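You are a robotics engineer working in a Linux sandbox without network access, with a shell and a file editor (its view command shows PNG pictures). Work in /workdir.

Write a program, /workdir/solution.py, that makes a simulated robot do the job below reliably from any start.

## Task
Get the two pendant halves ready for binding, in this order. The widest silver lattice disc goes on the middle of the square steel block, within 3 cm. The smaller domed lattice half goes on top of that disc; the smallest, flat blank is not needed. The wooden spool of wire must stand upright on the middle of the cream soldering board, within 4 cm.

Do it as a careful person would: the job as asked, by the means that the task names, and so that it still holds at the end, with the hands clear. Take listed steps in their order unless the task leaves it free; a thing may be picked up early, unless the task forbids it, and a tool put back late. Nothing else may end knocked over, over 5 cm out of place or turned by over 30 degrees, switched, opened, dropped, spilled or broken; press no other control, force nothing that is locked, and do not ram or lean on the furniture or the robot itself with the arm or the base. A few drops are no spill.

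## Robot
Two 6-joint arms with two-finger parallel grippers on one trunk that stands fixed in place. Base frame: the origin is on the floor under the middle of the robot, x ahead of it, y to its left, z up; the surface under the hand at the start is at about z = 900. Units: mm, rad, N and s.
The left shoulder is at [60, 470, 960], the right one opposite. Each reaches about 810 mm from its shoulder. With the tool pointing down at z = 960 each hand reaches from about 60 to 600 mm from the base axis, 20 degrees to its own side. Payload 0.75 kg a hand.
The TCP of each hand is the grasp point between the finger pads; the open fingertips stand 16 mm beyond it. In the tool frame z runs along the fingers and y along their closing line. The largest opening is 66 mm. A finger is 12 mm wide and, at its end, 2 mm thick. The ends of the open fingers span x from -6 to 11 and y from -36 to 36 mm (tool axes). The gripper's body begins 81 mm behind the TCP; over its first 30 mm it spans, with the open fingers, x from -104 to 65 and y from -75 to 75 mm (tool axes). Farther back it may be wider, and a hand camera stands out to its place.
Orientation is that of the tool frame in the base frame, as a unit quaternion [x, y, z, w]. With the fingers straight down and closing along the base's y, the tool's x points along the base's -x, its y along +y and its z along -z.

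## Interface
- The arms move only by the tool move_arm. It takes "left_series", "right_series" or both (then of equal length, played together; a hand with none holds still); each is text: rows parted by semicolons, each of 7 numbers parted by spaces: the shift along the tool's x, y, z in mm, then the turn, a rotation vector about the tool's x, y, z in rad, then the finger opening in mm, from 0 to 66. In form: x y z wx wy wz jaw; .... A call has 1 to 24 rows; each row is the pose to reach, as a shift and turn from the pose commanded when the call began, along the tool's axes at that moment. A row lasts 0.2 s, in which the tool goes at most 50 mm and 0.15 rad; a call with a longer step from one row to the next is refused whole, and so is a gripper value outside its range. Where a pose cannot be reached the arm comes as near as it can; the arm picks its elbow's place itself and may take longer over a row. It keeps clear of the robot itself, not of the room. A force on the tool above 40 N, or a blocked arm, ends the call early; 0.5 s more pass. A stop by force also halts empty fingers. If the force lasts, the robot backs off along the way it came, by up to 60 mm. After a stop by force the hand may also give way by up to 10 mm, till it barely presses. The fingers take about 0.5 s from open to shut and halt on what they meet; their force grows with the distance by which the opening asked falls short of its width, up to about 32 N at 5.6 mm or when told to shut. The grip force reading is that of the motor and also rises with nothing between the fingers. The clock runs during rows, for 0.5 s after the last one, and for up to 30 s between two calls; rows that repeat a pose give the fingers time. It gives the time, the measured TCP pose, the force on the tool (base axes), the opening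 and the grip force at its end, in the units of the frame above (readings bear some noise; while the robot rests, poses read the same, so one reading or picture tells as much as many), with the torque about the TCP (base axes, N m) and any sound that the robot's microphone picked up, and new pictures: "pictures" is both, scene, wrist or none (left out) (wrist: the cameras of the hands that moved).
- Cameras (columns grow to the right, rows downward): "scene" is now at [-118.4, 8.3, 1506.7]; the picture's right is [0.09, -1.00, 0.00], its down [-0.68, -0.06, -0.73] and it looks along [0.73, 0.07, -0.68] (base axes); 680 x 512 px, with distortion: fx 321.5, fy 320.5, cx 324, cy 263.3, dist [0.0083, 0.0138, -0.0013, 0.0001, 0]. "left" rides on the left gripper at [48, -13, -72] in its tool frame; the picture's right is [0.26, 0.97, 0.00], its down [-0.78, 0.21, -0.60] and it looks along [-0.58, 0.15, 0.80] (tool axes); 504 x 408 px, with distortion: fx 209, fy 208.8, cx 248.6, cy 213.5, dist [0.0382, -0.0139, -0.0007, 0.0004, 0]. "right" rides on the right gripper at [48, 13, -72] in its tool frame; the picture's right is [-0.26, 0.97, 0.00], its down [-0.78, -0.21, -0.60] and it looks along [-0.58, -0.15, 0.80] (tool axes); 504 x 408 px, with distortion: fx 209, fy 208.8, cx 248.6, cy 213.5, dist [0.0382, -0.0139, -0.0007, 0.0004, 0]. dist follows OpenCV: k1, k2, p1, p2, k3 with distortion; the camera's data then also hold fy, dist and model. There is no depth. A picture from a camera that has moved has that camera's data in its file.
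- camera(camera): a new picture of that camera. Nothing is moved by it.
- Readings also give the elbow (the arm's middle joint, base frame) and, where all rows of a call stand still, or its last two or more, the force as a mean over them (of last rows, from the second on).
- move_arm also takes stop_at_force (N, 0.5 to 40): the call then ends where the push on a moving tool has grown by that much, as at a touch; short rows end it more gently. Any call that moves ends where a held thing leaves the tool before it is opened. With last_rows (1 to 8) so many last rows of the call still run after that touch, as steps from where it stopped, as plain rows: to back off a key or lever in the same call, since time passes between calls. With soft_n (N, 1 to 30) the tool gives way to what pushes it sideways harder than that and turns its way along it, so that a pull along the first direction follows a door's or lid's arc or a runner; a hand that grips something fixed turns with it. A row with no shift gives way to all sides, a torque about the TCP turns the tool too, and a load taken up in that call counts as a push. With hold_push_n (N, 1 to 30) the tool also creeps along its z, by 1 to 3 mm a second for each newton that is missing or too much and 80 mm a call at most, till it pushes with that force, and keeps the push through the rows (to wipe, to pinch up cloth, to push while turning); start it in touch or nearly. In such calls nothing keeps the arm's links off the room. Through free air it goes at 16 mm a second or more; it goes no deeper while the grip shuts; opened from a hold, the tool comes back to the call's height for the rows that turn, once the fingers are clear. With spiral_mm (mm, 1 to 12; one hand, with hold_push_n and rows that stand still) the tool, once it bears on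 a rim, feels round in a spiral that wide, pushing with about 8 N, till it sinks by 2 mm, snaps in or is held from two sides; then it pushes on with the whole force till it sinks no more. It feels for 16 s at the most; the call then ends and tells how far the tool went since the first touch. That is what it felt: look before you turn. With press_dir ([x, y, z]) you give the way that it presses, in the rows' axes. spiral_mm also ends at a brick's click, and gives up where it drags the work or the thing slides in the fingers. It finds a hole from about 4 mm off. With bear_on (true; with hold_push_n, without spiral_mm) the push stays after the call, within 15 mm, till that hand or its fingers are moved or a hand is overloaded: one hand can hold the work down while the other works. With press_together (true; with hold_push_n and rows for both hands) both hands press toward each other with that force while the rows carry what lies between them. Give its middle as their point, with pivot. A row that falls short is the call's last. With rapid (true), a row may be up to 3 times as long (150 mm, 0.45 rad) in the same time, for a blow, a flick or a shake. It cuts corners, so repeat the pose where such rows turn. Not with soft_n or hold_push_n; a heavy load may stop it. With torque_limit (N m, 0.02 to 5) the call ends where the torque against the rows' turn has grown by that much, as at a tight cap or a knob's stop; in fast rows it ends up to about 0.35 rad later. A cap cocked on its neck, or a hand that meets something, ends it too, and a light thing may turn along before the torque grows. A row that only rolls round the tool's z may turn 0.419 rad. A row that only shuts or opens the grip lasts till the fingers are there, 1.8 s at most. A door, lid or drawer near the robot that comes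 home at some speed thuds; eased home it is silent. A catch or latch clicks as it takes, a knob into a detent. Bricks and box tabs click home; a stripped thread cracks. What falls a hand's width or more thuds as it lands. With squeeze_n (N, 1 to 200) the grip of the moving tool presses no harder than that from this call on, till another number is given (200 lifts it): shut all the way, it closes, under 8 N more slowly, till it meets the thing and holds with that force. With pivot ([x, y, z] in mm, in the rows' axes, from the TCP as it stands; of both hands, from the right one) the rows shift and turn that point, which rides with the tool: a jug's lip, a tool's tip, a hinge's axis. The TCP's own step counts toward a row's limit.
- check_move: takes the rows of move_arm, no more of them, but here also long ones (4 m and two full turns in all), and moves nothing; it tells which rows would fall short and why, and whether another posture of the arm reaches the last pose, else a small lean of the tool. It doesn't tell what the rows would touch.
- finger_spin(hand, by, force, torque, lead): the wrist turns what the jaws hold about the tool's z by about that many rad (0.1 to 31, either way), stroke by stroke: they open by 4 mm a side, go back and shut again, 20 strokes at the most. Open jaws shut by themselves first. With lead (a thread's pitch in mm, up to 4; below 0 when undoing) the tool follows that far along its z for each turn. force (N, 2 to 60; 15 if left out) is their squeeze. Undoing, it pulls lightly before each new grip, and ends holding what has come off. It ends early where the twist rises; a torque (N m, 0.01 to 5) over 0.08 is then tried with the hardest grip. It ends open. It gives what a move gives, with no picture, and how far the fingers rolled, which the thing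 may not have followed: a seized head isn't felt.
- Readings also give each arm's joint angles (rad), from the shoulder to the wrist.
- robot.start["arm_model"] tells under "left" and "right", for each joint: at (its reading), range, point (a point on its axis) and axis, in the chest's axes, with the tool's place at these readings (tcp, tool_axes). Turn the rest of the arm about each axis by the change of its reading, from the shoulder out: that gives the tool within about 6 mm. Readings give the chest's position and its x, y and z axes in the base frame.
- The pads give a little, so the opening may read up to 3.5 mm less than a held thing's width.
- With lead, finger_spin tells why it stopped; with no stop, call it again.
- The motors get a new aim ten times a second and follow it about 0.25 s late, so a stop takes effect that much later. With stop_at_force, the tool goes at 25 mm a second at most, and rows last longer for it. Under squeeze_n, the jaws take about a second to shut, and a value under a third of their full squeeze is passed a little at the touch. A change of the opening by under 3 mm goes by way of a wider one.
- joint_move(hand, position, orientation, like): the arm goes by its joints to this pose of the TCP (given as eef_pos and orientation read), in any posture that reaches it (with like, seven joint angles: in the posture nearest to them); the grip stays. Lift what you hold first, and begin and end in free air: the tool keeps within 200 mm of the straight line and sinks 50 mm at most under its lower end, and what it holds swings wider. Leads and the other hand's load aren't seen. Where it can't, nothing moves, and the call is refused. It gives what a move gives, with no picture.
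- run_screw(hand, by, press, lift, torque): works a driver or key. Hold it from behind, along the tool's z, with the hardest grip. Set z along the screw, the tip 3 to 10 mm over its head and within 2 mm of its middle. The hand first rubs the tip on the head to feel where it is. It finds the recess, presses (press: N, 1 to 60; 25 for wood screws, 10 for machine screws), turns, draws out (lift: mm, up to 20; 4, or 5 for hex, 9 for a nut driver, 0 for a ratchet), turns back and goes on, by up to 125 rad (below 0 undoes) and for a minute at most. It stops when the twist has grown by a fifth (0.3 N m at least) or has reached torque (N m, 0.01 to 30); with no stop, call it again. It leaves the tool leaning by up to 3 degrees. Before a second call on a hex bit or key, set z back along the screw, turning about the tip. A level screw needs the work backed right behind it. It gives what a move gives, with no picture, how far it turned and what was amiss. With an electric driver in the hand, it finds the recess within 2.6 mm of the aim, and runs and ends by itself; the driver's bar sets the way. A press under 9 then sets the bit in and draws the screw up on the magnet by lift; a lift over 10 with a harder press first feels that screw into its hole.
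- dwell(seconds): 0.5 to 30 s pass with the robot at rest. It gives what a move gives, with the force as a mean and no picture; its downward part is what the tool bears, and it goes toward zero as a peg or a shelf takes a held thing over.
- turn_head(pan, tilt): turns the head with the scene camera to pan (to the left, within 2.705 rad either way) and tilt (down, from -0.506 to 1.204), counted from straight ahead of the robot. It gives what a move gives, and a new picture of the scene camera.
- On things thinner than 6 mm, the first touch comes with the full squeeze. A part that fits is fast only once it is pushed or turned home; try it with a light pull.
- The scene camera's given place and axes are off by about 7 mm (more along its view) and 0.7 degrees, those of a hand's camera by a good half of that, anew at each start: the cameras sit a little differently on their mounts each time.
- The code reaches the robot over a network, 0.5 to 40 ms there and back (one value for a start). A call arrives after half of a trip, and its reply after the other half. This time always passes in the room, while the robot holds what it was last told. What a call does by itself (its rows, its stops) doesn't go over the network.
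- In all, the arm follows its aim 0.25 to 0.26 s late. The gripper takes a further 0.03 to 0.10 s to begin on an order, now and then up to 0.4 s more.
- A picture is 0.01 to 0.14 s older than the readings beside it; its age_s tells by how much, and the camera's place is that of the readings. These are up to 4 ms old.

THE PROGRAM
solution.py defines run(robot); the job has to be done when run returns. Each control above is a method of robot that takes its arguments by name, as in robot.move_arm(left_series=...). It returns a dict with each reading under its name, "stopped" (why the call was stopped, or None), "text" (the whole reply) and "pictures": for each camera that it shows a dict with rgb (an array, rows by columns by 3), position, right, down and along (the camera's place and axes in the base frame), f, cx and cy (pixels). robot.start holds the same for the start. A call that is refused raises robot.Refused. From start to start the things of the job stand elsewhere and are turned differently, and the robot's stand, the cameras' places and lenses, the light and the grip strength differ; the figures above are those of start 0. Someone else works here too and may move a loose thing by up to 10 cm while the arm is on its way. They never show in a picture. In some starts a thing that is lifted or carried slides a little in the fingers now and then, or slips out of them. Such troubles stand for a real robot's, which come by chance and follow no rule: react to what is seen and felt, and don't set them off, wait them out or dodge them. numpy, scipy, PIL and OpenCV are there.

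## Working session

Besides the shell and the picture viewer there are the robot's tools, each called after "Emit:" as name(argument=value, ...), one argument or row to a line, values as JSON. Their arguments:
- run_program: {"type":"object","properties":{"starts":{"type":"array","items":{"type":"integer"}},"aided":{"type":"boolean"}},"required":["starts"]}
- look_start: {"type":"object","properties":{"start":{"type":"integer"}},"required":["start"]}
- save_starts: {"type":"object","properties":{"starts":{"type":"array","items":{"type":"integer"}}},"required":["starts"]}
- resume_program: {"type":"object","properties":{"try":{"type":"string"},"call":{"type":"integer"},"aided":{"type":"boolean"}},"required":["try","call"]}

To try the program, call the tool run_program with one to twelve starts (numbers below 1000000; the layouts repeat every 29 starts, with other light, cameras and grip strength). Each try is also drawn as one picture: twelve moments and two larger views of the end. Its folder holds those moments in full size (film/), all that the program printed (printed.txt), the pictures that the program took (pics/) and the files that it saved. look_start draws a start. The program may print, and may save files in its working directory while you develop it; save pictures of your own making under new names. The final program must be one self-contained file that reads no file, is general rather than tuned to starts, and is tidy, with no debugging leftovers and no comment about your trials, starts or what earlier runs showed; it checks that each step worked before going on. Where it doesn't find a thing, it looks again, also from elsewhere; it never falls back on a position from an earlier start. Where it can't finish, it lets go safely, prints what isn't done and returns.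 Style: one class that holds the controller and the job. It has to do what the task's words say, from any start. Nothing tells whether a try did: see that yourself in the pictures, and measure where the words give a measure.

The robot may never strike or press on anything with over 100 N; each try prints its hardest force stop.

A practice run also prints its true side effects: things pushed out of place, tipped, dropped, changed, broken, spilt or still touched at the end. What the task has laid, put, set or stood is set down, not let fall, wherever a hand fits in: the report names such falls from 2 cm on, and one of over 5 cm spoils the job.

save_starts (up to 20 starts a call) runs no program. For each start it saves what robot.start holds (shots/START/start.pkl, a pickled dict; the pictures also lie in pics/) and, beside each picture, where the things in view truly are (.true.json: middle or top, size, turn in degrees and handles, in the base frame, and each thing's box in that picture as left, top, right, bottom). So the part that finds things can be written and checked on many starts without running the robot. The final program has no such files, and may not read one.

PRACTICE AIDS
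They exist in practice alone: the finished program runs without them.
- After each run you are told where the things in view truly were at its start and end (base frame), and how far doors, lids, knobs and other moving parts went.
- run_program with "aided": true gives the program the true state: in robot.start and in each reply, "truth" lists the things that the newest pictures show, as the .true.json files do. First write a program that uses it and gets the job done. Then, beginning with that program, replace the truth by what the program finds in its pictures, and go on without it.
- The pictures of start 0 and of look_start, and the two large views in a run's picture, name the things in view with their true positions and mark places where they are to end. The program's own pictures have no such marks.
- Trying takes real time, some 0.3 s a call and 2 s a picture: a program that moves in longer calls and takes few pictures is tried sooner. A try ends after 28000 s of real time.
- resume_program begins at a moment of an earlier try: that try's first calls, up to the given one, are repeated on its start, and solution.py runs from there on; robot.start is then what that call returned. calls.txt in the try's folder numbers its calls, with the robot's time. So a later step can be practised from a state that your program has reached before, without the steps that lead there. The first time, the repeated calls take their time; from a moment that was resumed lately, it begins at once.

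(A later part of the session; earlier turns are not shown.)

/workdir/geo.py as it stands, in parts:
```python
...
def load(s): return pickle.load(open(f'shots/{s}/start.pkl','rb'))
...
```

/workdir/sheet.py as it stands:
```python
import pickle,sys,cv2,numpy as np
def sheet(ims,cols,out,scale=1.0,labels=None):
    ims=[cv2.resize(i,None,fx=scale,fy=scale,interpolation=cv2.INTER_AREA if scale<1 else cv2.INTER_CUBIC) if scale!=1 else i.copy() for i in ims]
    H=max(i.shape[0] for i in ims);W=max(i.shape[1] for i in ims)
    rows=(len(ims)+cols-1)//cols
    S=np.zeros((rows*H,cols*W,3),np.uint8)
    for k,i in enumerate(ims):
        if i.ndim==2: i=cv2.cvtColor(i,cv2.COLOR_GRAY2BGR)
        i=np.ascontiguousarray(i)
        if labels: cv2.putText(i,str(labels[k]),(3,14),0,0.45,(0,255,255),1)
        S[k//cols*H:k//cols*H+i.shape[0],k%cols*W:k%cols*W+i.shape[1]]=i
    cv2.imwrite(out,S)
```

```bash
cd /workdir; grep -v -E '^(right_|left_|chest|time|head)' runs/004_start0/printed.txt | sed -e 's/left t [0-9.]* //' -e "s/'size.*'yaw/yaw/" -e "s/'name': '[a-z -]*', //" | grep -v -E 'hover|above|   tip' | cut -c1-170 | head -120; python3 -c "
from sheet import *
L=pickle.load(open('runs/004_start0/log.pkl','rb'))
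I=[i for i,l in enumerate(L) if l[0]=='close']
I=[I[0],I[0]+1,I[1]-1,I[1],I[1]+1,I[2]+1,I[3]+1,I[4]+1,I[5]+1]
sheet([L[i][2]['pictures']['left']['rgb'][:,:,::-1] for i in I],3,'v/a.png',labels=I,scale=0.9)
"
```

```text
1 go cmd [ 400.  330. 1000.] err [-3.6  1.3  1.4] rot [-0.1  0.2 -0.2] F [-10.2, 2.8, -1.5] [0.19, 0.34, 0.02] gap 66.1 0.0 None
2 wait cmd [ 400.  330. 1000.] err [-2.3  1.3  0.5] rot [-0.2  0.1 -0.2] F [-9.1, 2.4, -1.0] [0.24, 0.38, 0.0] gap 66.1 0.1 None
3 wait cmd [ 400.  330. 1000.] err [-2.   1.3  0.6] rot [-0.2  0.  -0.2] F [-7.2, 2.0, -1.0] [0.21, 0.33, 0.05] gap 66.1 0.1 None
4 wait cmd [ 400.  330. 1000.] err [-1.7  1.2  0.7] rot [-0.2  0.  -0.2] F [-7.8, 2.3, -0.3] [0.21, 0.3, 0.03] gap 66.1 0.0 None
5 go cmd [ 400.  330. 1030.] err [-1.6  1.1 -8. ] rot [ 0.1  0.8 -0.2] F [-4.5, 3.1, -7.7] [-0.1, -0.39, -0.02] gap 66.1 0.1 None
6 wait cmd [ 400.  330. 1030.] err [-1.3  1.  -6.9] rot [ 0.1  0.8 -0.2] F [-3.8, 2.1, -6.8] [-0.07, -0.39, 0.0] gap 66.1 0.0 None
7 wait cmd [ 400.  330. 1030.] err [-1.1  0.9 -6.4] rot [ 0.1  0.7 -0.2] F [-2.6, 1.9, -5.7] [-0.07, -0.41, 0.01] gap 66.1 0.0 None
8 wait cmd [ 400.  330. 1030.] err [-0.8  0.8 -5.8] rot [ 0.   0.6 -0.2] F [-2.3, 0.7, -4.8] [-0.06, -0.33, -0.02] gap 66.1 0.0 None
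===== part-formed pendant half 0 0
   disc [460.8 307.6 902.1] 20.837880822777045 0.3261677 0.09671019625471722 tip [465.3 302.7 941. ]
   disc [459.6 307.5 901. ] 20.699479471690545 0.34266502 0.08815146118018369 tip [461.4 304.8 917.3]
   disc [460.1 307.6 902.1] 20.962949176310907 0.30663848 0.08770925876122782 tip [460.2 307.8 907. ]
13 down cmd [462.5 308.9 915. ] err [ 0.9 -3.8  6. ] rot [-0.2 -0.3 -0.1] F [1.7, -1.6, 6.6] [0.2, 0.43, 0.06] gap 66.1 0.0 None
14 down cmd [463.1 308.7 912. ] err [ 0.8 -3.1  5.8] rot [-0.2 -0.3 -0.1] F [2.5, -1.5, 6.0] [0.21, 0.46, 0.02] gap 66.1 0.0 None
15 down cmd [463.4 308.2 909. ] err [ 0.8 -2.3  7.2] rot [-0.2 -0.4 -0.1] F [4.4, -1.6, 13.1] [0.43, 0.51, 0.11] gap 66.1 0.1 None
16 down cmd [463.4 307.5 906. ] err [ 1.1 -1.5 10.1] rot [-0.2 -0.5  0.1] F [-2.3, 0.4, 16.0] [0.63, 0.57, 0.16] gap 65.8 0.0 None
17 pre cmd [463.4 307.5 906. ] err [ 1.1 -1.5 10.1] rot [-0.2 -0.5  0.2] F [-2.1, -0.3, 16.5] [0.62, 0.51, 0.16] gap 65.8 0.0 None
18 close cmd [463.4 307.5 906. ] err [5.3 8.5 9.9] rot [ 0.6 -1.1  0.6] F [-1.4, 6.6, 13.4] [0.43, 0.0, 0.05] gap 39.9 15.2 None
{'centre': [466.0, 317.0, 902.0], yaw': 45.0, 'tilt': 1, 'foot_top_z': [900.0, 905.0]}
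19 lift cmd [463.4 307.5 956. ] err [ -2.1   0.8 -16. ] rot [0.7 2.  0.1] F [-0.1, 0.6, -10.1] [-0.09, -0.45, -0.04] gap 39.9 14.9 None
{'centre': [458.0, 309.0, 927.0], yaw': 44.0, 'tilt': 3, 'foot_top_z': [923.0, 930.0]}
20 lower cmd [463.4 307.5 908. ] err [ 1.8 -0.5  8.3] rot [-0.2 -0.3  0.2] F [3.4, -1.0, 13.4] [0.31, 0.54, 0.09] gap 39.9 15.3 None
21 open cmd [463.4 307.5 908. ] err [-0.7 -7.   8.7] rot [-0.9 -0.5  0.1] F [7.1, -7.3, 15.3] [0.59, 0.55, 0.12] gap 59.1 0.0 None
22 lift cmd [463.4 307.5 976. ] err [ -1.7  -0.9 -16. ] rot [0.5 1.8 0.1] F [-0.9, -0.9, -9.2] [-0.27, -0.4, 0.07] gap 59.8 0.1 None
{'centre': [462.0, 308.0, 902.0], yaw': 44.0, 'tilt': 0, 'foot_top_z': [900.0, 905.0]}
===== part-formed pendant half 0.75 0
   disc [460.4 309.9 901.2] 20.7885581877652 0.28867492 0.3126971733624604 tip [461.4 307.8 949.1]
   disc [460.4 308.4 901.2] 20.96709954926393 0.2516257 0.5494529781624671 tip [460.5 308.2 917. ]
   disc [460.3 307.8 902. ] 21.47675894658477 0.2186359 0.6627136986175746 tip [460.5 308.8 906.8]
27 down cmd [455.1 310.8 916.6] err [ 1.  -0.7  5.7] rot [-0.3 -0.6 -0. ] F [2.0, 0.4, 7.0] [0.18, 0.45, 0.03] gap 65.8 0.0 None
28 down cmd [454.6 309.8 913.6] err [ 1.9 -0.1  6.2] rot [-0.3 -0.6 -0. ] F [0.7, 1.4, 8.3] [0.21, 0.46, 0.06] gap 65.8 0.0 None
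29 down cmd [453.7 309.1 910.6] err [3.  0.5 9. ] rot [-0.5 -1.1 -0.1] F [-1.9, 0.7, 12.9] [0.37, 0.45, 0.17] gap 65.8 0.1 None
30 pre cmd [453.7 309.1 910.6] err [2.9 0.5 9. ] rot [-0.4 -1.1 -0. ] F [-2.5, 1.9, 13.0] [0.45, 0.41, 0.27] gap 65.8 0.1 None
31 close cmd [453.7 309.1 910.6] err [4.1 2.  8.3] rot [-0.4 -1.2  0.2] F [-1.5, 2.7, 5.7] [-0.02, -0.24, 0.01] gap 39.5 15.0 None
{'centre': [466.0, 310.0, 902.0], yaw': 37.0, 'tilt': 0, 'foot_top_z': [900.0, 905.0]}
32 lift cmd [453.7 309.1 960.6] err [ -2.4   1.1 -13.3] rot [0.6 1.6 0.1] F [1.6, 0.9, -10.9] [-0.17, -0.37, 0.01] gap 39.5 15.1 None
{'centre': [459.0, 309.0, 930.0], yaw': 37.0, 'tilt': 1, 'foot_top_z': [927.0, 933.0]}
33 lower cmd [453.7 309.1 912.6] err [ 0.9 -0.3  6.7] rot [-0.2 -0.4  0.2] F [1.9, 0.1, 8.4] [0.21, 0.39, 0.07] gap 39.5 15.0 None
34 open cmd [453.7 309.1 912.6] err [ 0.3 -2.5  6.8] rot [-0.3 -0.9 -0.4] F [-1.9, -0.9, 7.5] [0.14, -0.01, 0.14] gap 59.8 0.0 None
35 lift cmd [453.7 309.1 980.6] err [ -2.4  -1.  -12.6] rot [ 0.7  1.4 -0.1] F [0.9, -0.1, -11.0] [-0.14, -0.36, -0.04] gap 60.5 0.1 None
{'centre': [463.0, 308.0, 902.0], yaw': 37.0, 'tilt': 0, 'foot_top_z': [900.0, 905.0]}
===== part-formed pendant half 0.75 0.06
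   disc [462.1 309.1 902.3] 21.04864687265547 0.3034134 0.264168881319085 tip [465.9 307.4 952.5]
   disc [461.  308.  901.6] 21.142549252078393 0.24940756 0.5894888301078218 tip [462.4 309.2 917. ]
   disc [460.1 307.3 902.6] 21.785464515349034 0.21794805 0.8409409634615823 tip [461.7 309.  907.6]
40 down cmd [453.  305.9 917.9] err [2.8 1.2 5.8] rot [-0.3 -0.5  0.2] F [1.1, -1.6, 6.2] [0.28, 0.34, 0.23] gap 66.1 0.0 None
41 down cmd [452.2 306.  914.9] err [3.  0.9 6. ] rot [-0.3 -0.5  0.2] F [1.3, -2.1, 6.1] [0.27, 0.33, 0.25] gap 66.1 0.1 None
42 down cmd [451.9 306.1 911.9] err [2.9 0.7 7.5] rot [-0.4 -0.6  0.1] F [0.3, -1.8, 6.3] [0.24, 0.36, 0.24] gap 65.8 0.1 None
43 down cmd [451.8 306.4 908.9] err [ 3.3  0.2 10.3] rot [-0.8 -1.   0.3] F [-3.1, -1.5, 8.8] [0.1, 0.45, 0.07] gap 65.8 0.0 None
44 down cmd [451.4 306.9 905.9] err [ 3.8 -0.5 13.1] rot [-1.  -1.3  0.2] F [-5.8, -0.8, 11.4] [-0.03, 0.5, 0.0] gap 65.5 0.1 None
45 pre cmd [451.4 306.9 905.9] err [ 3.8 -0.6 13.1] rot [-1.  -1.5  0.2] F [-6.5, -1.1, 11.6] [-0.06, 0.48, 0.0] gap 65.5 0.1 None
46 close cmd [451.4 306.9 905.9] err [ 2.5 -7.3 12.5] rot [-1.5 -1.6 -0.6] F [-3.9, -1.9, 7.5] [-0.51, -0.04, -0.19] gap 39.5 15.4 None
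{'centre': [461.0, 301.0, 902.0], yaw': 36.0, 'tilt': 0, 'foot_top_z': [900.0, 905.0]}
47 lift cmd [451.4 306.9 955.9] err [ -2.5  -0.  -13.1] rot [ 0.8  1.4 -0.2] F [0.4, 0.6, -11.3] [-0.21, -0.34, -0.16] gap 39.5 15.1 None
{'centre': [455.0, 308.0, 926.0], yaw': 37.0, 'tilt': 4, 'foot_top_z': [922.0, 930.0]}
48 lower cmd [451.4 306.9 907.9] err [ 2.6 -1.7 11.2] rot [-0.8 -1.   0. ] F [-0.3, -3.5, 6.8] [0.28, 0.36, 0.23] gap 39.5 15.5 None
49 open cmd [451.4 306.9 907.9] err [ 4.8  4.5 11. ] rot [-0.7 -1.1  1.1] F [-6.0, 8.3, 7.5] [-0.58, -0.07, -0.36] gap 59.1 0.1 None
50 lift cmd [451.4 306.9 975.9] err [ -0.5   2.4 -12.3] rot [0.6 1.6 0.2] F [1.7, 0.3, -10.5] [-0.17, -0.36, -0.1] gap 60.5 0.1 None
{'centre': [461.0, 306.0, 902.0], yaw': 37.0, 'tilt': 0, 'foot_top_z': [900.0, 905.0]}
===== part-formed pendant half 0.75 -0.06
   disc [460.3 308.5 902.2] 20.99992778282363 0.3005617 0.2869909011896645 tip [463.4 305.5 953.6]
   disc [458.9 307.4 900. ] 20.50687240053579 0.2645663 0.35678332782375577 tip [460.  306.7 917.6]
   disc [458.2 307.3 901.6] 21.287173591678567 0.22644535 0.6016564128268911 tip [459.2 307.4 905.7]
55 down cmd [453.  310.7 915.3] err [ 1.6 -1.4  6.2] rot [-0.4 -0.5 -0.1] F [2.6, 1.3, 6.7] [0.07, 0.42, -0.26] gap 66.1 0.0 None
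56 down cmd [452.3 310.7 912.3] err [ 2.5 -1.4  9.1] rot [-0.6 -0.8 -0.2] F [0.1, 3.4, 8.6] [0.15, 0.41, -0.13] gap 66.1 0.2 None
57 down cmd [451.5 310.8 909.3] err [ 3.2 -1.  11.5] rot [-0.5 -1.4 -0.5] F [1.4, 4.1, 10.0] [0.38, 0.36, -0.08] gap 65.8 0.1 None
58 down cmd [450.5 310.6 906.3] err [ 4.2 -0.9 14.3] rot [-0.5 -1.7 -0.4] F [-2.0, 5.7, 13.5] [0.52, 0.33, 0.03] gap 65.8 0.1 None
59 pre cmd [450.5 310.6 906.3] err [ 4.2 -0.9 14.3] rot [-0.5 -1.7 -0.3] F [-1.5, 5.6, 12.9] [0.51, 0.32, 0.05] gap 65.8 0.0 None
60 close cmd [450.5 310.6 906.3] err [ 4.6  0.7 12.2] rot [-0.5 -1.9  0.3] F [-2.4, 2.7, 6.0] [0.06, -0.4, 0.29] gap 0.0 12.9 None
{'centre': [458.0, 291.0, 905.0], yaw': 37.0, 'tilt': 17, 'foot_top_z': [894.0, 915.0]}
61 lift cmd [450.5 310.6 956.3] err [ -2.9   1.7 -12.8] rot [0.3 1.3 0.1] F [0.1, 0.2, -12.0] [-0.11, -0.41, 0.1] gap 0.0 13.6 None
{'centre': [457.0, 290.0, 902.0], yaw': 39.0, 'tilt': 0, 'foot_top_z': [900.0, 905.0]}
62 lower cmd [450.5 310.6 908.3] err [ 3.  -1.7 10.4] rot [-0.7 -1.3 -0.2] F [2.1, 4.4, 8.3] [-0.1, 0.39, -0.27] gap 0.0 13.3 None
63 open cmd [450.5 310.6 908.3] err [ -1.7 -13.   12.3] rot [-0.6 -1.4 -2. ] F [-7.5, -5.6, 5.0] [0.21, -0.29, 0.15] gap 58.8 0.0 None
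64 lift cmd [450.5 310.6 976.3] err [ -2.1  -0.1 -12.6] rot [ 0.5  1.5 -0. ] F [0.5, -1.9, -10.0] [-0.12, -0.35, 0.06] gap 60.2 0.1 None
{'centre': [454.0, 285.0, 902.0], yaw': 33.0, 'tilt': 0, 'foot_top_z': [900.0, 905.0]}
===== finished pendant half 0.0 0
   disc [325.5 288.6 905. ] 21.345989005655987 0.27091077 0.07709281990375239 tip [326.1 284.8 939.7]
   disc [325.2 288.8 904.3] 21.35597381251601 0.27039862 0.100069719481235 tip [325.9 287.5 920.4]
   disc [324.9 288.3 906. ] 21.833776346040207 0.2798831 0.09396259396140394 tip [325.3 288.4 909.8]
69 down cmd [327.3 286.3 919. ] err [ 1.9 -1.5  5.8] rot [-0.4 -0.8 -0.1] F [1.5, -2.2, 8.1] [0.33, 0.38, 0.0] gap 66.1 0.0 None
70 down cmd [326.5 286.3 916. ] err [ 2.4 -0.6  5.9] rot [-0.3 -0.7 -0. ] F [1.7, -1.8, 7.0] [0.32, 0.34, -0.01] gap 66.1 0.1 None
71 down cmd [326.1 285.6 913. ] err [ 2.6 -0.1  6. ] rot [-0.3 -0.7 -0. ] F [1.4, 0.5, 7.5] [0.28, 0.37, -0.08] gap 66.1 0.1 None
72 down cmd [325.7 285.  910. ] err [ 2.5 -0.1  6.3] rot [-0.3 -0.7 -0. ] F [3.1, -1.6, 12.6] [0.49, 0.38, 0.05] gap 66.1 0.0 None
73 down cmd [325.7 284.8 907. ] err [2.8 0.1 9.2] rot [-0.4 -0.9  0.2] F [5.0, -2.0, 21.2] [0.87, 0.36, 0.14] gap 65.8 0.1 None
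74 pre cmd [325.7 284.8 907. ] err [2.8 0.1 9.2] rot [-0.3 -1.   0.2] F [3.1, -1.5, 21.3] [0.91, 0.36, 0.18] gap 65.8 0.1 None
75 close cmd [325.7 284.8 907. ] err [5.9 4.3 8.9] rot [ 0.2 -1.5  0.2] F [1.9, 5.5, 14.8] [0.43, -0.01, -0.04] gap 39.5 14.9 None
{'centre': [328.0, 291.0, 904.0], yaw': 132.0, 'tilt': 0, 'foot_top_z': [900.0, 908.0]}
76 lift cmd [325.7 284.8 957. ] err [-1.7  2.7 -9.6] rot [ 0.8  1.1 -0.1] F [0.1, 0.0, -9.5] [-0.17, -0.37, -0.04] gap 39.5 14.4 None
{'centre': [320.0, 289.0, 936.0], yaw': 132.0, 'tilt': 3, 'foot_top_z': [930.0, 941.0]}
77 lower cmd [325.7 284.8 909. ] err [ 2.1 -0.   7.1] rot [-0.3 -0.7 -0.2] F [5.0, -1.5, 15.9] [0.47, 0.43, 0.03] gap 39.5 14.9 None
78 open cmd [325.7 284.8 909. ] err [-1.4 -5.5  7.6] rot [-0.9 -0.5 -0.2] F [-2.5, -4.0, 12.8] [0.35, 0.2, 0.11] gap 58.8 0.0 None
79 lift cmd [325.7 284.8 977. ] err [-0.7 -1.  -8.5] rot [ 0.8  1.2 -0.2] F [-0.4, -1.3, -8.5] [-0.3, -0.27, 0.08] gap 59.5 0.1 None
{'centre': [324.0, 286.0, 904.0], yaw': 132.0, 'tilt': 0, 'foot_top_z': [900.0, 908.0]}
===== finished pendant half 0.75 0
   disc [323.9 287.8 905.3] 21.958979394741373 0.2442109 0.30866341997055713 tip [324.5 286.5 942.9]
   disc [322.7 287.8 903.3] 21.73528428070153 0.22556412 0.4327333693103963 tip [323.1 288.1 921. ]
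   disc [322.9 286.2 903.9] 22.37898673830244 0.19791545 0.5005564745631599 tip [324.  288.8 909.1]
84 down cmd [317.2 287.8 919.1] err [1.7 0.6 5.5] rot [-0.3 -0.5  0. ] F [1.1, -0.5, 9.1] [0.26, 0.42, 0.01] gap 65.5 0.0 None
85 down cmd [316.8 287.7 916.1] err [2.2 0.4 5.7] rot [-0.2 -0.5 -0. ] F [0.2, 0.1, 9.2] [0.27, 0.45, 0.05] gap 65.5 0.0 None
86 down cmd [316.2 287.8 913.1] err [2.  0.4 6.3] rot [-0.2 -0.6 -0. ] F [-1.3, 0.3, 10.0] [0.38, 0.35, 0.19] gap 65.5 0.0 None
87 down cmd [316.2 287.8 910.1] err [2.4 0.3 9.3] rot [-0.5 -1.1  0. ] F [-5.0, 2.2, 16.8] [0.56, 0.28, 0.31] gap 65.5 0.1 None
88 pre cmd [316.2 287.8 910.1] err [2.3 0.2 9.2] rot [-0.5 -1.1 -0.1] F [-6.1, 3.0, 17.0] [0.6, 0.29, 0.36] gap 65.8 0.5 None
89 close cmd [316.2 287.8 910.1] err [4.3 1.1 8.7] rot [-0.6 -1.4  0. ] F [-3.5, 2.9, 8.7] [0.3, -0.04, -0.03] gap 39.5 15.6 None
{'centre': [325.0, 288.0, 904.0], yaw': 133.0, 'tilt': 0, 'foot_top_z': [900.0, 909.0]}
90 lift cmd [316.2 287.8 960.1] err [-2.9  2.5 -7.3] rot [0.6 1.  0.1] F [3.0, -0.1, -11.1] [-0.25, -0.28, 0.03] gap 39.5 15.0 None
{'centre': [317.0, 290.0, 938.0], yaw': 133.0, 'tilt': 3, 'foot_top_z': [933.0, 944.0]}
91 lower cmd [316.2 287.8 912.1] err [ 2.7 -1.2  7.1] rot [-0.6 -0.8  0.1] F [-1.3, -0.6, 12.1] [0.31, 0.35, 0.11] gap 39.5 15.4 None
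92 open cmd [316.2 287.8 912.1] err [ 1.6 -3.   7.2] rot [-0.7 -1.1 -0.4] F [-2.1, -1.9, 12.7] [0.49, 0.37, 0.25] gap 59.8 0.1 None
93 lift cmd [316.2 287.8 980.1] err [-1.8  1.4 -8.3] rot [ 0.5  0.7 -0.2] F [2.0, -0.9, -11.2] [-0.28, -0.33, -0.02] gap 60.5 0.1 None
{'centre': [324.0, 285.0, 904.0], yaw': 134.0, 'tilt': 0, 'foot_top_z': [900.0, 908.0]}
===== finished pendant half 0.75 0.06
   disc [323.1 287.  906.9] 22.357105050995326 0.25754926 0.34119007372961185 tip [327.2 283.2 947.2]
   disc [322.1 286.4 904.5] 22.17620995499249 0.22474438 0.5357799151323821 tip [323.5 286.4 923.5]
   disc [321.3 285.3 906. ] 23.643444242078022 0.19405581 0.6035096432339468 tip [322.5 288.  909.7]
98 down cmd [313.9 286.3 921.2] err [2.5 1.2 5. ] rot [-0.3 -0.8  0.4] F [-0.3, -2.3, 6.1] [0.35, 0.17, 0.27] gap 66.1 0.0 None
99 down cmd [313.6 285.5 918.2] err [3.  0.5 5.4] rot [-0.2 -0.8  0.4] F [-1.1, -2.3, 4.3] [0.37, 0.18, 0.3] gap 66.1 0.1 None
100 down cmd [313.1 285.7 915.2] err [2.6 0.7 5.3] rot [-0.4 -0.9  0.4] F [-0.1, -2.1, 4.6] [0.36, 0.13, 0.32] gap 66.1 0.0 None
101 down cmd [313.2 285.6 912.2] err [ 3.2 -0.2  7. ] rot [-0.6 -1.3  0.4] F [-1.3, -3.5, 1.9] [0.36, 0.15, 0.35] gap 65.8 0.0 None
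102 down cmd [312.8 286.3 909.2] err [ 3.6 -1.1  9.8] rot [-0.9 -1.4  0.3] F [-8.1, 0.7, 9.1] [0.15, 0.31, 0.07] gap 65.5 0.2 None
```

View /workdir/v/a.png

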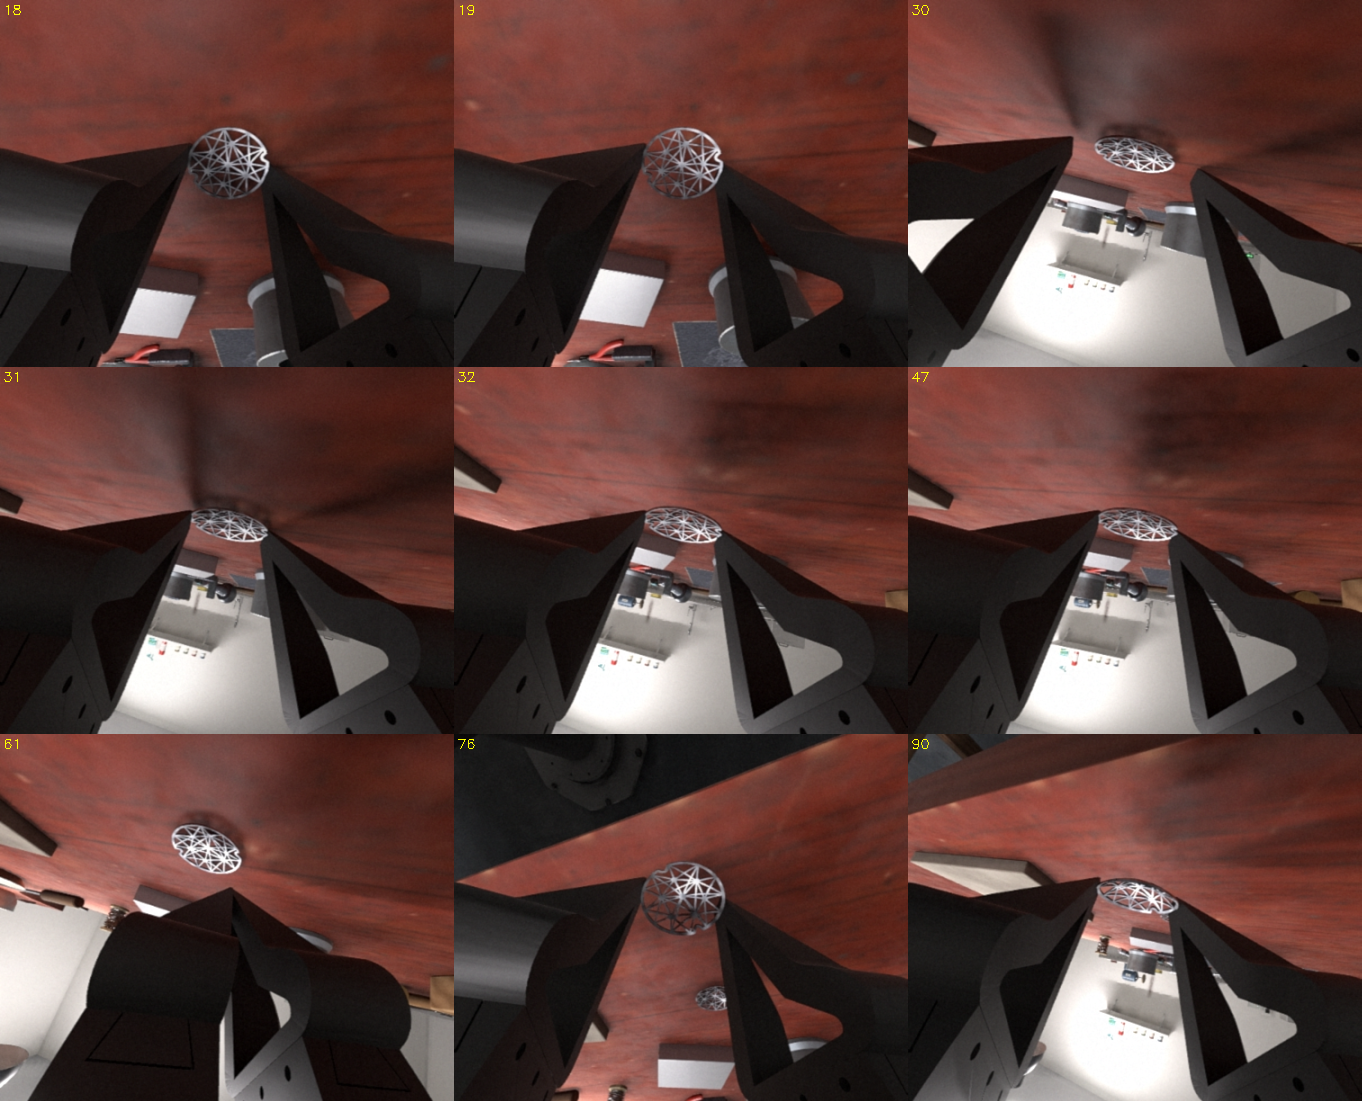

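```bash
cd /workdir; python3 -c "
from sheet import *
L=pickle.load(open('runs/004_start0/log.pkl','rb'))
def c(i,x,y,r=55,g=.8): 
    im=L[i][2]['pictures']['left']['rgb'][y-r+10:y+r-10,x-r:x+r,::-1][::-1,::-1]
    return (255*(im/255.)**g).astype(np.uint8)
sheet([c(25,256,140),c(30,256,168),c(32,256,174),c(82,256,135),c(88,256,170),c(90,256,176)],3,'v/a.png',scale=4.2,labels=[25,30,32,82,88,90])
"
```

```text
(no output)
```

View /workdir/v/a.png

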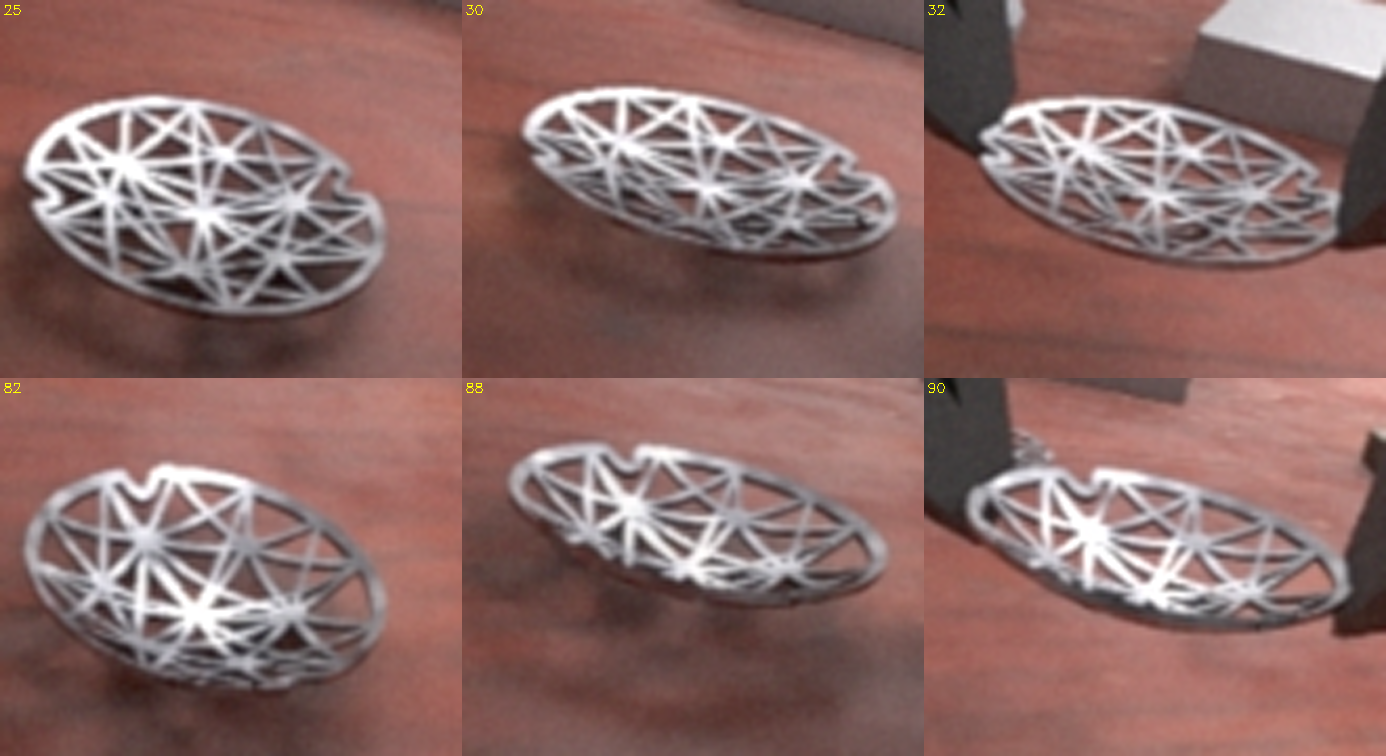

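```bash
cd /workdir; cat > kin.py <<'E'
import numpy as np
from scipy.spatial.transform import Rotation as Rot
import cv2
def rot(w): return cv2.Rodrigues(np.asarray(w,float))[0]
def rotvec(R): return Rot.from_matrix(R).as_rotvec()
class Kin:
    def __init__(s,m):
        k=[i for i,a in enumerate(m['axis']) if np.linalg.norm(a)>0.5]; s.k=k
        s.at=np.array(m['at'])[k]; s.rng=np.array(m['range'])[k]; s.pt=np.array(m['point'])[k]+[0,0,960]
        s.ax=np.array(m['axis'])[k]; s.ax/=np.linalg.norm(s.ax,axis=1)[:,None]
        s.tcp=np.array(m['tcp'])+[0,0,960]; s.R=Rot.from_matrix(np.array(m['tool_axes']).T).as_matrix()
    def fk(s,q,jac=False):
        R=np.eye(3);t=np.zeros(3);A=[];P=[]
        for a,p,d in zip(s.ax,s.pt,q-s.at):
            A.append(R@a);P.append(R@p+t)
            r=rot(a*d); t=t+R@(p-r@p); R=R@r
        p=R@s.tcp+t; R=R@s.R
        if jac: A=np.array(A); return p,R,np.vstack([np.cross(A,p-np.array(P)).T,A.T])
        return p,R
    def ik(s,p,R,q):
        q=q.copy()
        for i in range(30):
            a,B,J=s.fk(q,True); e=np.r_[p-a,rotvec(R@B.T)]
            if np.abs(e).max()<1e-4: break
            d=np.linalg.solve(J,e); q+=d/max(1,np.abs(d).max()/0.3)
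        return q
E
cat > t4.py <<'E'
from kin import *; import pickle,sys
np.set_printoptions(precision=1,suppress=True,linewidth=200)
L=pickle.load(open(sys.argv[1],'rb'))
h='left'; K=Kin(L[0][2]['arm_model'][h]); qp=K.at
for i,(tag,cmd,r) in enumerate(L[:41]):
    if not cmd: continue
    q=np.array(r[h+'_joint angles'])[K.k]; p,R=K.fk(q)
    qc=K.ik(*cmd[h],q)
    print('%3d %-6s'%(i,tag[:6]),'fkerr',p-r[h+'_eef_pos'],'moved',''.join('%6.0f'%v for v in 1000*(q-qp)),' lag',''.join('%6.1f'%v for v in 1000*(qc-q))); qp=q
E
python3 t4.py runs/003_start0/log.pkl
```

```text
  1 park   fkerr [-0.1  0.4  0.1] moved   -909  -108   -92     6   187  -910  lag    2.6  11.2 -18.9  -5.2  12.0   3.8
  2 head   fkerr [-0.1 -0.1 -0. ] moved     -3     2    -2     2     2    -1  lag    5.6   9.2 -16.9  -7.2  10.0   4.8
  3 part-f fkerr [ 0.1 -0.1  0.6] moved    780   614  -377    -7  -232   776  lag    4.1   2.3  -0.3   0.4  -4.6   7.4
  4 part-f fkerr [0.1 0.1 0.3] moved      3     4   180     0  -192     4  lag    1.1   1.7  15.1   0.5 -11.4   3.4
  5 part-f fkerr [ 0.2 -0.2  0.3] moved      0    24    97     2  -124     0  lag    1.1   1.7  18.2  -1.5 -11.6   3.3
  6 part-f fkerr [-0.1 -0.2 -0.5] moved      0    18    60     0   -77     0  lag    1.1   6.6  10.5  -1.5  -9.8   3.3
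  7 up     fkerr [ 0.1  0.  -0.5] moved      0     0   -35     0    59     0  lag    1.1 -16.3  -6.8  -1.5   6.4   3.3
  8 yaw    fkerr [-0.   0.1 -0.8] moved      0     0    -5     0     7  -794  lag    1.3 -16.1  -2.0  -2.2  -0.6  -2.4
  9 up     fkerr [ 0.  -0.1 -0.1] moved      0   -13   -88     0   112   790  lag    1.1 -27.3 -13.9  -1.5  11.6   7.4
 10 finish fkerr [-0.2 -0.2  0.4] moved    220  -382   259     0   103   227  lag   -2.4 -30.6  15.0  -1.4   5.8  -3.1
 11 finish fkerr [-0.3  0.1 -0.7] moved      4    -3   178    -2  -181     4  lag   -6.4  -4.6  13.7   0.6 -12.9  -7.2
 12 finish fkerr [ 0.2  0.2 -0.2] moved     -2    26    96     0  -135     0  lag   -4.4   6.7  14.9   0.6 -12.3  -7.3
 13 finish fkerr [0.2 0.1 0.4] moved      0    31    52     0   -85     0  lag   -4.4   8.0  15.5   0.7 -12.3  -7.4
 14 up     fkerr [0.2 0.1 0. ] moved      0    -1   -30     0    68    -2  lag   -4.4 -23.3  -7.1   0.6   4.7  -5.3
 15 yaw    fkerr [-0.1  0.1 -0.2] moved     -2    -4    -5     0     5  -801  lag   -2.2 -19.1  -2.3  -0.0  -0.2  -3.9
 16 up     fkerr [-0.2  0.4  0.3] moved      0   -35   -94    -3   131   796  lag   -2.4 -21.6  -5.3   3.6   3.1  -0.2
 17 free   fkerr [ 0.3 -0.5  0.3] moved   -401    51   -86     5     7  -402  lag   -5.2   6.1  -9.2  -1.7   7.4  -2.0
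 18 jaw50  fkerr [ 0.  -0.1  0.2] moved     -6     2    -5     3     3    -5  lag    0.8   4.1  -4.2  -4.7   4.4   3.0
 19 jaw40  fkerr [-0.2 -0.3  0.1] moved     -1     0     0     2     0    -4  lag    1.8   4.1  -4.2  -6.7   4.4   7.0
 20 jaw20  fkerr [-0.1 -0.2 -0.1] moved      0     0     0    -2     0     0  lag    1.8   4.1  -4.2  -4.7   4.4   7.0
 21 jaw0   fkerr [-0.1 -0.5  0.1] moved      0     1    -2     0     2     0  lag    1.8   3.1  -2.2  -4.7   2.4   7.0
 22 jaw66  fkerr [ 0.  -0.5  0.2] moved      0     0     0     0     0     0  lag    1.8   3.1  -2.2  -4.7   2.4   7.0
 23 low    fkerr [-0.1  0.2 -0.3] moved     -2    47   117     4  -169    -1  lag    3.8   8.9   8.7  -8.7  -9.2   8.0
 24 down   fkerr [-0.1 -0.   0. ] moved      0     9     9     0   -19    -2  lag    3.8   6.3   9.7  -8.7  -6.7  10.0
 25 down   fkerr [0.2 0.1 0.4] moved      0     2     7     0   -11     0  lag    3.8   8.3   8.7  -8.7  -5.5  10.0
 26 down   fkerr [0.1 0.1 0.5] moved      0     3     7     0   -10     0  lag    3.8   9.3   7.5  -8.7  -5.4  10.0
 27 down   fkerr [-0.2  0.1  0. ] moved      0     6     5     0    -9     0  lag    3.8   7.4   8.2  -8.7  -6.3  10.0
 28 down   fkerr [-0.1  0.3 -0.3] moved      0     3     7     0   -11     0  lag    3.8   8.7   6.8  -8.7  -5.1  10.0
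 29 down   fkerr [-0.   0.4  0.6] moved      0     5     2     0    -8     0  lag    3.8   8.0  10.4  -8.7  -7.0  10.0
 30 down   fkerr [0.1 0.  0.2] moved      0     6     7     0   -12     0  lag    3.8   6.4   8.8  -8.7  -4.8  10.0
 31 down   fkerr [0.3 0.2 0.4] moved      0     3     7     0   -11     0  lag    3.8   7.9   7.2  -8.7  -3.7  10.0
 32 down   fkerr [0.4 0.1 0.4] moved      0     7     3     0   -10     0  lag    3.8   5.5   9.4  -8.7  -3.6  10.0
 33 down   fkerr [-0.1 -0.1 -0. ] moved      2     2     9    -2   -11     3  lag    1.8   8.2   5.6  -6.7  -2.4   7.0
 34 down   fkerr [ 0.1  0.  -0. ] moved      1     2     0    -2    -5     6  lag    0.8  11.0  10.6  -4.7  -7.3   1.0
 35 down   fkerr [-0.2  0.3  0.3] moved      0    -2     2    -2    -2     3  lag    0.8  17.9  13.6  -2.7 -15.2  -2.0
 36 up     fkerr [-0.1  0.3  0.2] moved      0   -32   -75     0   147    -3  lag    0.8 -22.6 -13.1  -2.7  12.1   1.0
 37 touch  fkerr [-0.1  0.7 -0.2] moved      0     0     0     0   -12     0  lag    0.8  61.7  99.8  -2.7-173.1   1.0
 38 still  fkerr [0.3 0.5 0. ] moved      0     0     3     0    -6     0  lag    3.5  -6.7   4.8  -2.7  -6.7   3.7
 39 up     fkerr [-0.2 -0.2  0.1] moved      2    -3    -5     0    25     0  lag   -1.2 -19.6 -11.1  -2.7   5.1   1.0
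 40 up     fkerr [-0.1  0.2  0.1] moved      0   -61  -277     0   337     0  lag   -1.2 -14.9  -7.1  -2.7  -2.6   1.1
```

```bash
cd /workdir; mkdir -p src; cat > src/10_geometry.py <<'E'


# ---------------------------------------------------------------- geometry

def turn(vector):
    return cv2.Rodrigues(np.asarray(vector, float))[0]


def turn_vector(matrix):
    return Rotation.from_matrix(matrix).as_rotvec()


def length(vector):
    return float(np.linalg.norm(vector))


def at_height(point, z):
    return np.array([point[0], point[1], z], float)


def attitude(heading, lean, roll=0.0):
    """Tool axes with the fingers leaning from straight down toward the heading."""
    return turn(UP * heading) @ turn([roll, 0, 0]) @ turn([0, -lean, 0]) @ np.diag([-1.0, 1.0, -1.0])


def level_grid(centre, half, step, z):
    """Points of a level rectangle; rows run along x and columns along y."""
    hx, hy = np.broadcast_to(half, 2)
    x, y = np.meshgrid(centre[0] + np.arange(-hx, hx + 1e-6, step),
                       centre[1] + np.arange(-hy, hy + 1e-6, step), indexing="ij")
    return np.stack([x, y, np.full_like(x, z)], -1)


def circle(count):
    angle = np.linspace(0, 2 * np.pi, count, endpoint=False)
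    return np.c_[np.cos(angle), np.sin(angle), np.zeros(count)]


# ----------------------------------------------------------------- cameras

def make_view(picture):
    axes = np.array([picture["right"], picture["down"], picture["along"]], float).T
    return SimpleNamespace(
        rgb=np.asarray(picture["rgb"], np.float32),
        lens=np.array([[picture["f"], 0, picture["cx"]],
                       [0, picture.get("fy", picture["f"]), picture["cy"]], [0, 0, 1.0]]),
        dist=np.array(picture.get("dist", np.zeros(5)), float),
        axes=Rotation.from_matrix(axes).as_matrix(),
        eye=np.array(picture["position"], float))


def project(view, points):
    """Pixels of base-frame points; those far outside the field of view land far off the picture."""
    local = (np.asarray(points, float) - view.eye) @ view.axes
    depth = np.maximum(local[..., 2], 1e-3)
    x, y = local[..., 0] / depth, local[..., 1] / depth
    r2 = x * x + y * y
    k1, k2, p1, p2, k3 = view.dist
    gain = 1 + r2 * (k1 + r2 * (k2 + r2 * k3))
    u = view.lens[0, 0] * (x * gain + 2 * p1 * x * y + p2 * (r2 + 2 * x * x)) + view.lens[0, 2]
    v = view.lens[1, 1] * (y * gain + p1 * (r2 + 2 * y * y) + 2 * p2 * x * y) + view.lens[1, 2]
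    return np.where((r2 < 3.2)[..., None], np.stack([u, v], -1), -1e4)


def rays(view, pixels):
    flat = cv2.undistortPoints(np.asarray(pixels, float).reshape(-1, 1, 2), view.lens, view.dist).reshape(-1, 2)
    return np.c_[flat, np.ones(len(flat))] @ view.axes.T


def pick_pixels(image, pixels):
    pixels = pixels.astype(np.float32)
    return cv2.remap(image, pixels[..., 0], pixels[..., 1], cv2.INTER_LINEAR, borderMode=cv2.BORDER_CONSTANT)


def sample(view, image, points):
    return pick_pixels(image, project(view, points))


def blur(image, sigma):
    return cv2.GaussianBlur(image, (0, 0), sigma)


def greyness(rgb):
    """About 0.45 on the red bench and 1 on metal."""
    return (0.5 * (rgb[..., 1] + rgb[..., 2]) + 2) / (rgb[..., 0] + 4)
E
cat > src/00_head.py <<'E'
"""Stack the two pendant halves on the steel block and stand the wire spool on the soldering board."""
from types import SimpleNamespace

import cv2
import numpy as np
from scipy import ndimage
from scipy.optimize import least_squares
from scipy.spatial.transform import Rotation

UP = np.array([0.0, 0.0, 1.0])
BENCH = 900.0
RIM_RADIUS = 19.6
E
cat > src/20_rim.py <<'E'


# ---------------------------------------------------------- lattice pieces

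def metal_image(view, centre):
    """Brightness with the bench's colour around a place taken out, so that shadows and grain vanish."""
    around = sample(view, view.rgb, (centre + 30 * circle(40))[None])[0]
    ratio = min(float(np.percentile(greyness(around), 40)), 0.75)
    return 0.5 * (view.rgb[..., 1] + view.rgb[..., 2]) - ratio * view.rgb[..., 0]


def rim_pixels(view, pose, count=96):
    return project(view, pose[:3] + RIM_RADIUS * circle(count) @ turn([pose[3], pose[4], 0]).T)


def outline_normals(pixels):
    along = np.roll(pixels, -1, 0) - np.roll(pixels, 1, 0)
    return np.c_[along[:, 1], -along[:, 0]] / (np.linalg.norm(along, axis=1)[:, None] + 1e-9)


def search_rim(view, guess, tilt, span):
    """Rough centre of the rim that shows best within span of the guess."""
    points = guess + level_grid([0, 0], span + 28, 1.0, 0) @ turn([*tilt, 0]).T
    grey = np.minimum(sample(view, greyness(blur(view.rgb, 0.6)), points), 1.0)
    distance = np.linalg.norm(level_grid([0, 0], 28, 1.0, 0), axis=-1)
    best = (-np.inf, guess)
    for radius in RIM_RADIUS * np.arange(0.85, 1.16, 0.03):
        rings = [np.exp(-(distance - radius - offset) ** 2 / 1.5) for offset in (0, 3, -3)]
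        kernel = sum(weight * ring / ring.sum() for weight, ring in zip((1, -0.75, -0.25), rings))
        score = cv2.filter2D(grey, -1, kernel.astype(np.float32))[28:-28, 28:-28]
        i, j = np.unravel_index(score.argmax(), score.shape)
        if score[i, j] > best[0]:
            best = (score[i, j], view.eye + (points[i + 28, j + 28] - view.eye) * RIM_RADIUS / radius)
    return best[1]


def fit_rim(view, image, centre, tilt, tilt_spread=0.1):
    """Fit a circle of the rim's size to the bright ridge near it: centre, tilt and share of rim seen."""
    pose = np.r_[centre, tilt]
    for reach in (4.0, 3.0, 2.0, 2.0):
        pixels = rim_pixels(view, pose)
        normals = outline_normals(pixels)
        offsets = np.arange(-reach - 4, reach + 4.01, 0.2)
        profile = pick_pixels(image, pixels[:, None] + normals[:, None] * offsets[None, :, None])
        ridge = -ndimage.gaussian_filter(profile, (0.6, 5.0), order=(0, 2), mode=("wrap", "nearest"))[:, 20:-20]
        found = pixels + normals * offsets[20:-20][ridge.argmax(1)][:, None]
        weight = np.clip(ridge.max(1) * 25 / 2.0, 0, 1)

        def misses(trial):
            return ((rim_pixels(view, trial) - found) * normals).sum(1)

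        pose = least_squares(lambda trial: np.r_[misses(trial) * weight, (trial[3:] - tilt) / tilt_spread], pose,
                             loss="cauchy", f_scale=reach / 5, x_scale=[1, 1, 1, 0.03, 0.03], max_nfev=15).x
    seen = float(np.mean((np.abs(misses(pose)) < 0.6) & (weight > 0.5)))
    return SimpleNamespace(centre=pose[:3], tilt=pose[3:], seen=seen, view=view, image=image)


def find_rim(view, guess, tilt, span):
    centre = search_rim(view, guess, tilt, span)
    return fit_rim(view, metal_image(view, centre), centre, tilt)


def bowl_depth(steep, slant):
    """Depth of a lattice below its rim at which two views of it agree best, and how well they do."""
    flat = level_grid([0, 0], 20, 0.4, 0)
    share = (flat ** 2).sum(-1) / RIM_RADIUS ** 2
    tilt = turn([*slant.tilt, 0])
    depths = np.arange(-10, 10.1, 0.25)
    agreement = []
    for depth in depths:
        surface = (flat - UP * (depth * (1 - share))[..., None]) @ tilt.T
        patterns = []
        for rim in (steep, slant):
            patch = sample(rim.view, rim.image, rim.centre + surface)
            detail = blur(patch, 1.2) - blur(patch, 6)
            patterns.append((detail / np.sqrt(blur(detail ** 2, 10) + 1))[share < 0.6])
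        agreement.append(np.corrcoef(*patterns)[0, 1])
    best = int(np.argmax(np.nan_to_num(agreement)))
    return depths[best], agreement[best]
E
cat > lib.py <<'E'
import glob
exec(''.join(open(f).read() for f in sorted(glob.glob('/workdir/src/*.py'))))
import pickle, time, sys
from sheet import sheet
np.set_printoptions(precision=1,suppress=True,linewidth=200)
E
cat > t5.py <<'E'
from lib import *
L=pickle.load(open('runs/004_start0/log.pkl','rb'))
ref=None
for i,(tag,cmd,r) in enumerate(L):
    if tag not in('hover','pre'): continue
    v=make_view(r['pictures']['left']); g=np.array([461,305,905.] if i<65 else [325,286,908.])
    t=time.time(); f=find_rim(v,g,np.zeros(2),20)
    if i in (10,66): ref=f
    print(i,tag,f.centre,np.degrees(f.tilt),round(f.seen,2),np.round(bowl_depth(ref,f),2).tolist(),round(time.time()-t,2))
E
python3 t5.py
```

```text
10 hover [461.1 307.4 901.6] [ 0.9 -0.7] 0.94 [-10.0, 1.0] 0.23
11 hover [459.8 307.3 901.1] [ 0.7 -0.8] 0.94 [2.75, 0.99] 0.22
12 hover [460.3 307.4 902.5] [ 0.6 -0.9] 0.92 [3.0, 0.98] 0.19
17 pre [460.3 306.7 903.8] [ 0.5 -0.2] 0.94 [3.25, 0.98] 0.17
24 hover [461.2 309.3 901.1] [ 2.  -1.1] 0.95 [3.25, 0.91] 0.17
25 hover [460.7 307.9 901.7] [ 2.1 -0.9] 0.94 [3.25, 0.91] 0.17
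26 hover [460.4 307.3 902.7] [ 2.  -0.8] 0.91 [3.25, 0.89] 0.17
30 pre [469.1 306.7 900.6] [-0.2 -0.4] 0.59 [4.0, 0.21] 0.18
37 hover [462.8 308.7 902.3] [ 2.1 -1. ] 0.93 [3.0, 0.33] 0.17
38 hover [461.6 307.6 901.9] [ 2.1 -0.9] 0.94 [3.25, 0.35] 0.17
39 hover [461.4 306.5 902.6] [ 2.1 -0.9] 0.93 [3.25, 0.35] 0.18
45 pre [461.4 305.8 903.5] [ 2.  -0.7] 0.84 [3.5, 0.35] 0.18
52 hover [460.8 308.  902.4] [ 1.9 -1. ] 0.93 [3.0, 0.35] 0.18
53 hover [459.4 307.1 900.6] [ 1.9 -0.9] 0.94 [3.5, 0.38] 0.17
54 hover [459.4 306.4 901.8] [ 1.9 -0.9] 0.92 [3.5, 0.4] 0.19
59 pre [459.5 305.9 902.3] [ 2.1 -0.8] 0.91 [3.5, 0.4] 0.18
66 hover [325.6 288.4 905.5] [ 0.2 -0.1] 0.92 [-9.75, 1.0] 0.17
67 hover [325.1 288.6 905.2] [ 0.6 -0.5] 0.94 [6.25, 0.94] 0.17
68 hover [324.8 288.  906.8] [ 0.8 -0.3] 0.93 [6.75, 0.87] 0.17
74 pre [325.  287.9 907. ] [ 1.  -0.4] 0.94 [6.25, 0.9] 0.17
81 hover [324.  287.7 905.8] [ 1.7 -1.5] 0.91 [7.0, 0.88] 0.18
82 hover [322.9 287.7 904. ] [ 1.6 -1. ] 0.9 [7.0, 0.86] 0.18
83 hover [322.6 286.3 905. ] [ 2.4 -0.6] 0.77 [7.5, 0.77] 0.18
88 pre [323.5 285.8 907. ] [ 2.6 -0.3] 0.78 [7.5, 0.61] 0.18
95 hover [323.6 286.7 906.7] [ 1.9 -1.5] 0.93 [7.0, 0.75] 0.18
96 hover [323.6 285.3 905.1] [4.1 0.8] 0.72 [8.75, 0.6] 0.18
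97 hover [322.  284.6 906.6] [ 2.3 -0.7] 0.86 [7.25, 0.69] 0.18
105 pre [322.1 283.6 906.7] [ 2.3 -0.6] 0.84 [7.25, 0.51] 0.18
```

```bash
cd /workdir; cat > t6.py <<'E'
from lib import *
L=pickle.load(open('runs/003_start0/log.pkl','rb'))
r=L[6][2]; v=make_view(r['pictures']['left']); Rt=Rotation.from_quat(r['left_orientation']).as_matrix(); p=np.array(r['left_eef_pos'])
C=Rt.T@(v.eye-p)-[0,1,0]
for uv,y in (([157,219],-33),([324,259],33)):
    d=(rays(v,uv)@Rt)[0]; print(C+d*(y-C[1])/d[1])
# outer edge direction by mirror stereo
n=[]
for a,b,s in (([183,151.5],[120,155.5],-1),([322,186.7],[380,216],1)):
    d=rays(v,[a,b])@Rt; n.append(np.cross(*d)*[1,s,1])
d=np.cross(*n); print(d/abs(d[2])*20)
E
python3 t6.py
cat > src/15_fingers.py <<'E'


# -------------------------------------------------------------- fingertips

def find_fingertip(view, outline):
    """Pixel of a finger's near corner, and the contrast of its outline; view and outline are in the tool frame."""
    corners = project(view, outline)
    inside = corners.mean(0)
    bright = blur(np.log(view.rgb.max(-1) + 25), 0.7)
    shifts = level_grid([0, 0], 30, 0.5, 0)[..., :2]
    edges = []
    for a, b in zip(corners[:-1], corners[1:]):
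        normal = np.array([b[1] - a[1], a[0] - b[0]]) / length(b - a)
        normal *= 1.2 * np.sign(normal @ (a - inside))
        steps = [pick_pixels(bright, shifts + point + normal) - pick_pixels(bright, shifts + point - normal)
                 for point in np.linspace(a, b, 14)[1:-1]]
        edges.append(np.sqrt(np.maximum(steps, 0)).mean(0))
    score = np.mean(edges, 0) + np.min(edges, 0)
    i, j = np.unravel_index(score.argmax(), score.shape)
    return corners[1] + shifts[i, j], float(np.min(edges, 0)[i, j])


def calibrate_mount(view, gap):
    """Camera pose in the tool frame that puts the fingertips where the picture shows them, or None."""
    outlines = [(FINGER_OUTLINE + [0, gap / 2, 0]) * [1, side, 1] for side in (-1, 1)]
    pixels, contrasts = zip(*(find_fingertip(view, outline) for outline in outlines))
    corners = [outline[1] for outline in outlines]
    sight = (TIP - view.eye) / length(TIP - view.eye)

    def moved(change):
        return SimpleNamespace(eye=view.eye + change[:3], axes=turn(sight * change[3]) @ view.axes,
                               lens=view.lens, dist=view.dist, contrast=min(contrasts))

    change = least_squares(lambda trial: (project(moved(trial), corners) - pixels).ravel(), np.zeros(4)).x
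    if min(contrasts) < 0.3 or length(change[:3]) > 16 or abs(change[3]) > 0.04:
        return None
    return moved(change)
E
cat >> src/00_head.py <<'E'
TIP = np.array([9.8, 0.0, 17.5])
FINGER_OUTLINE = TIP + np.array([[5.5, 7.0, -14.0], [0, 0, 0], [-9.8, 0, 0], [-15.0, 0, -14.0]])
E
```

```text
[ -2.4 -33.  -14.6]
[ -7.4  33.  -13.5]
[-4.9 -7.  20. ]
```

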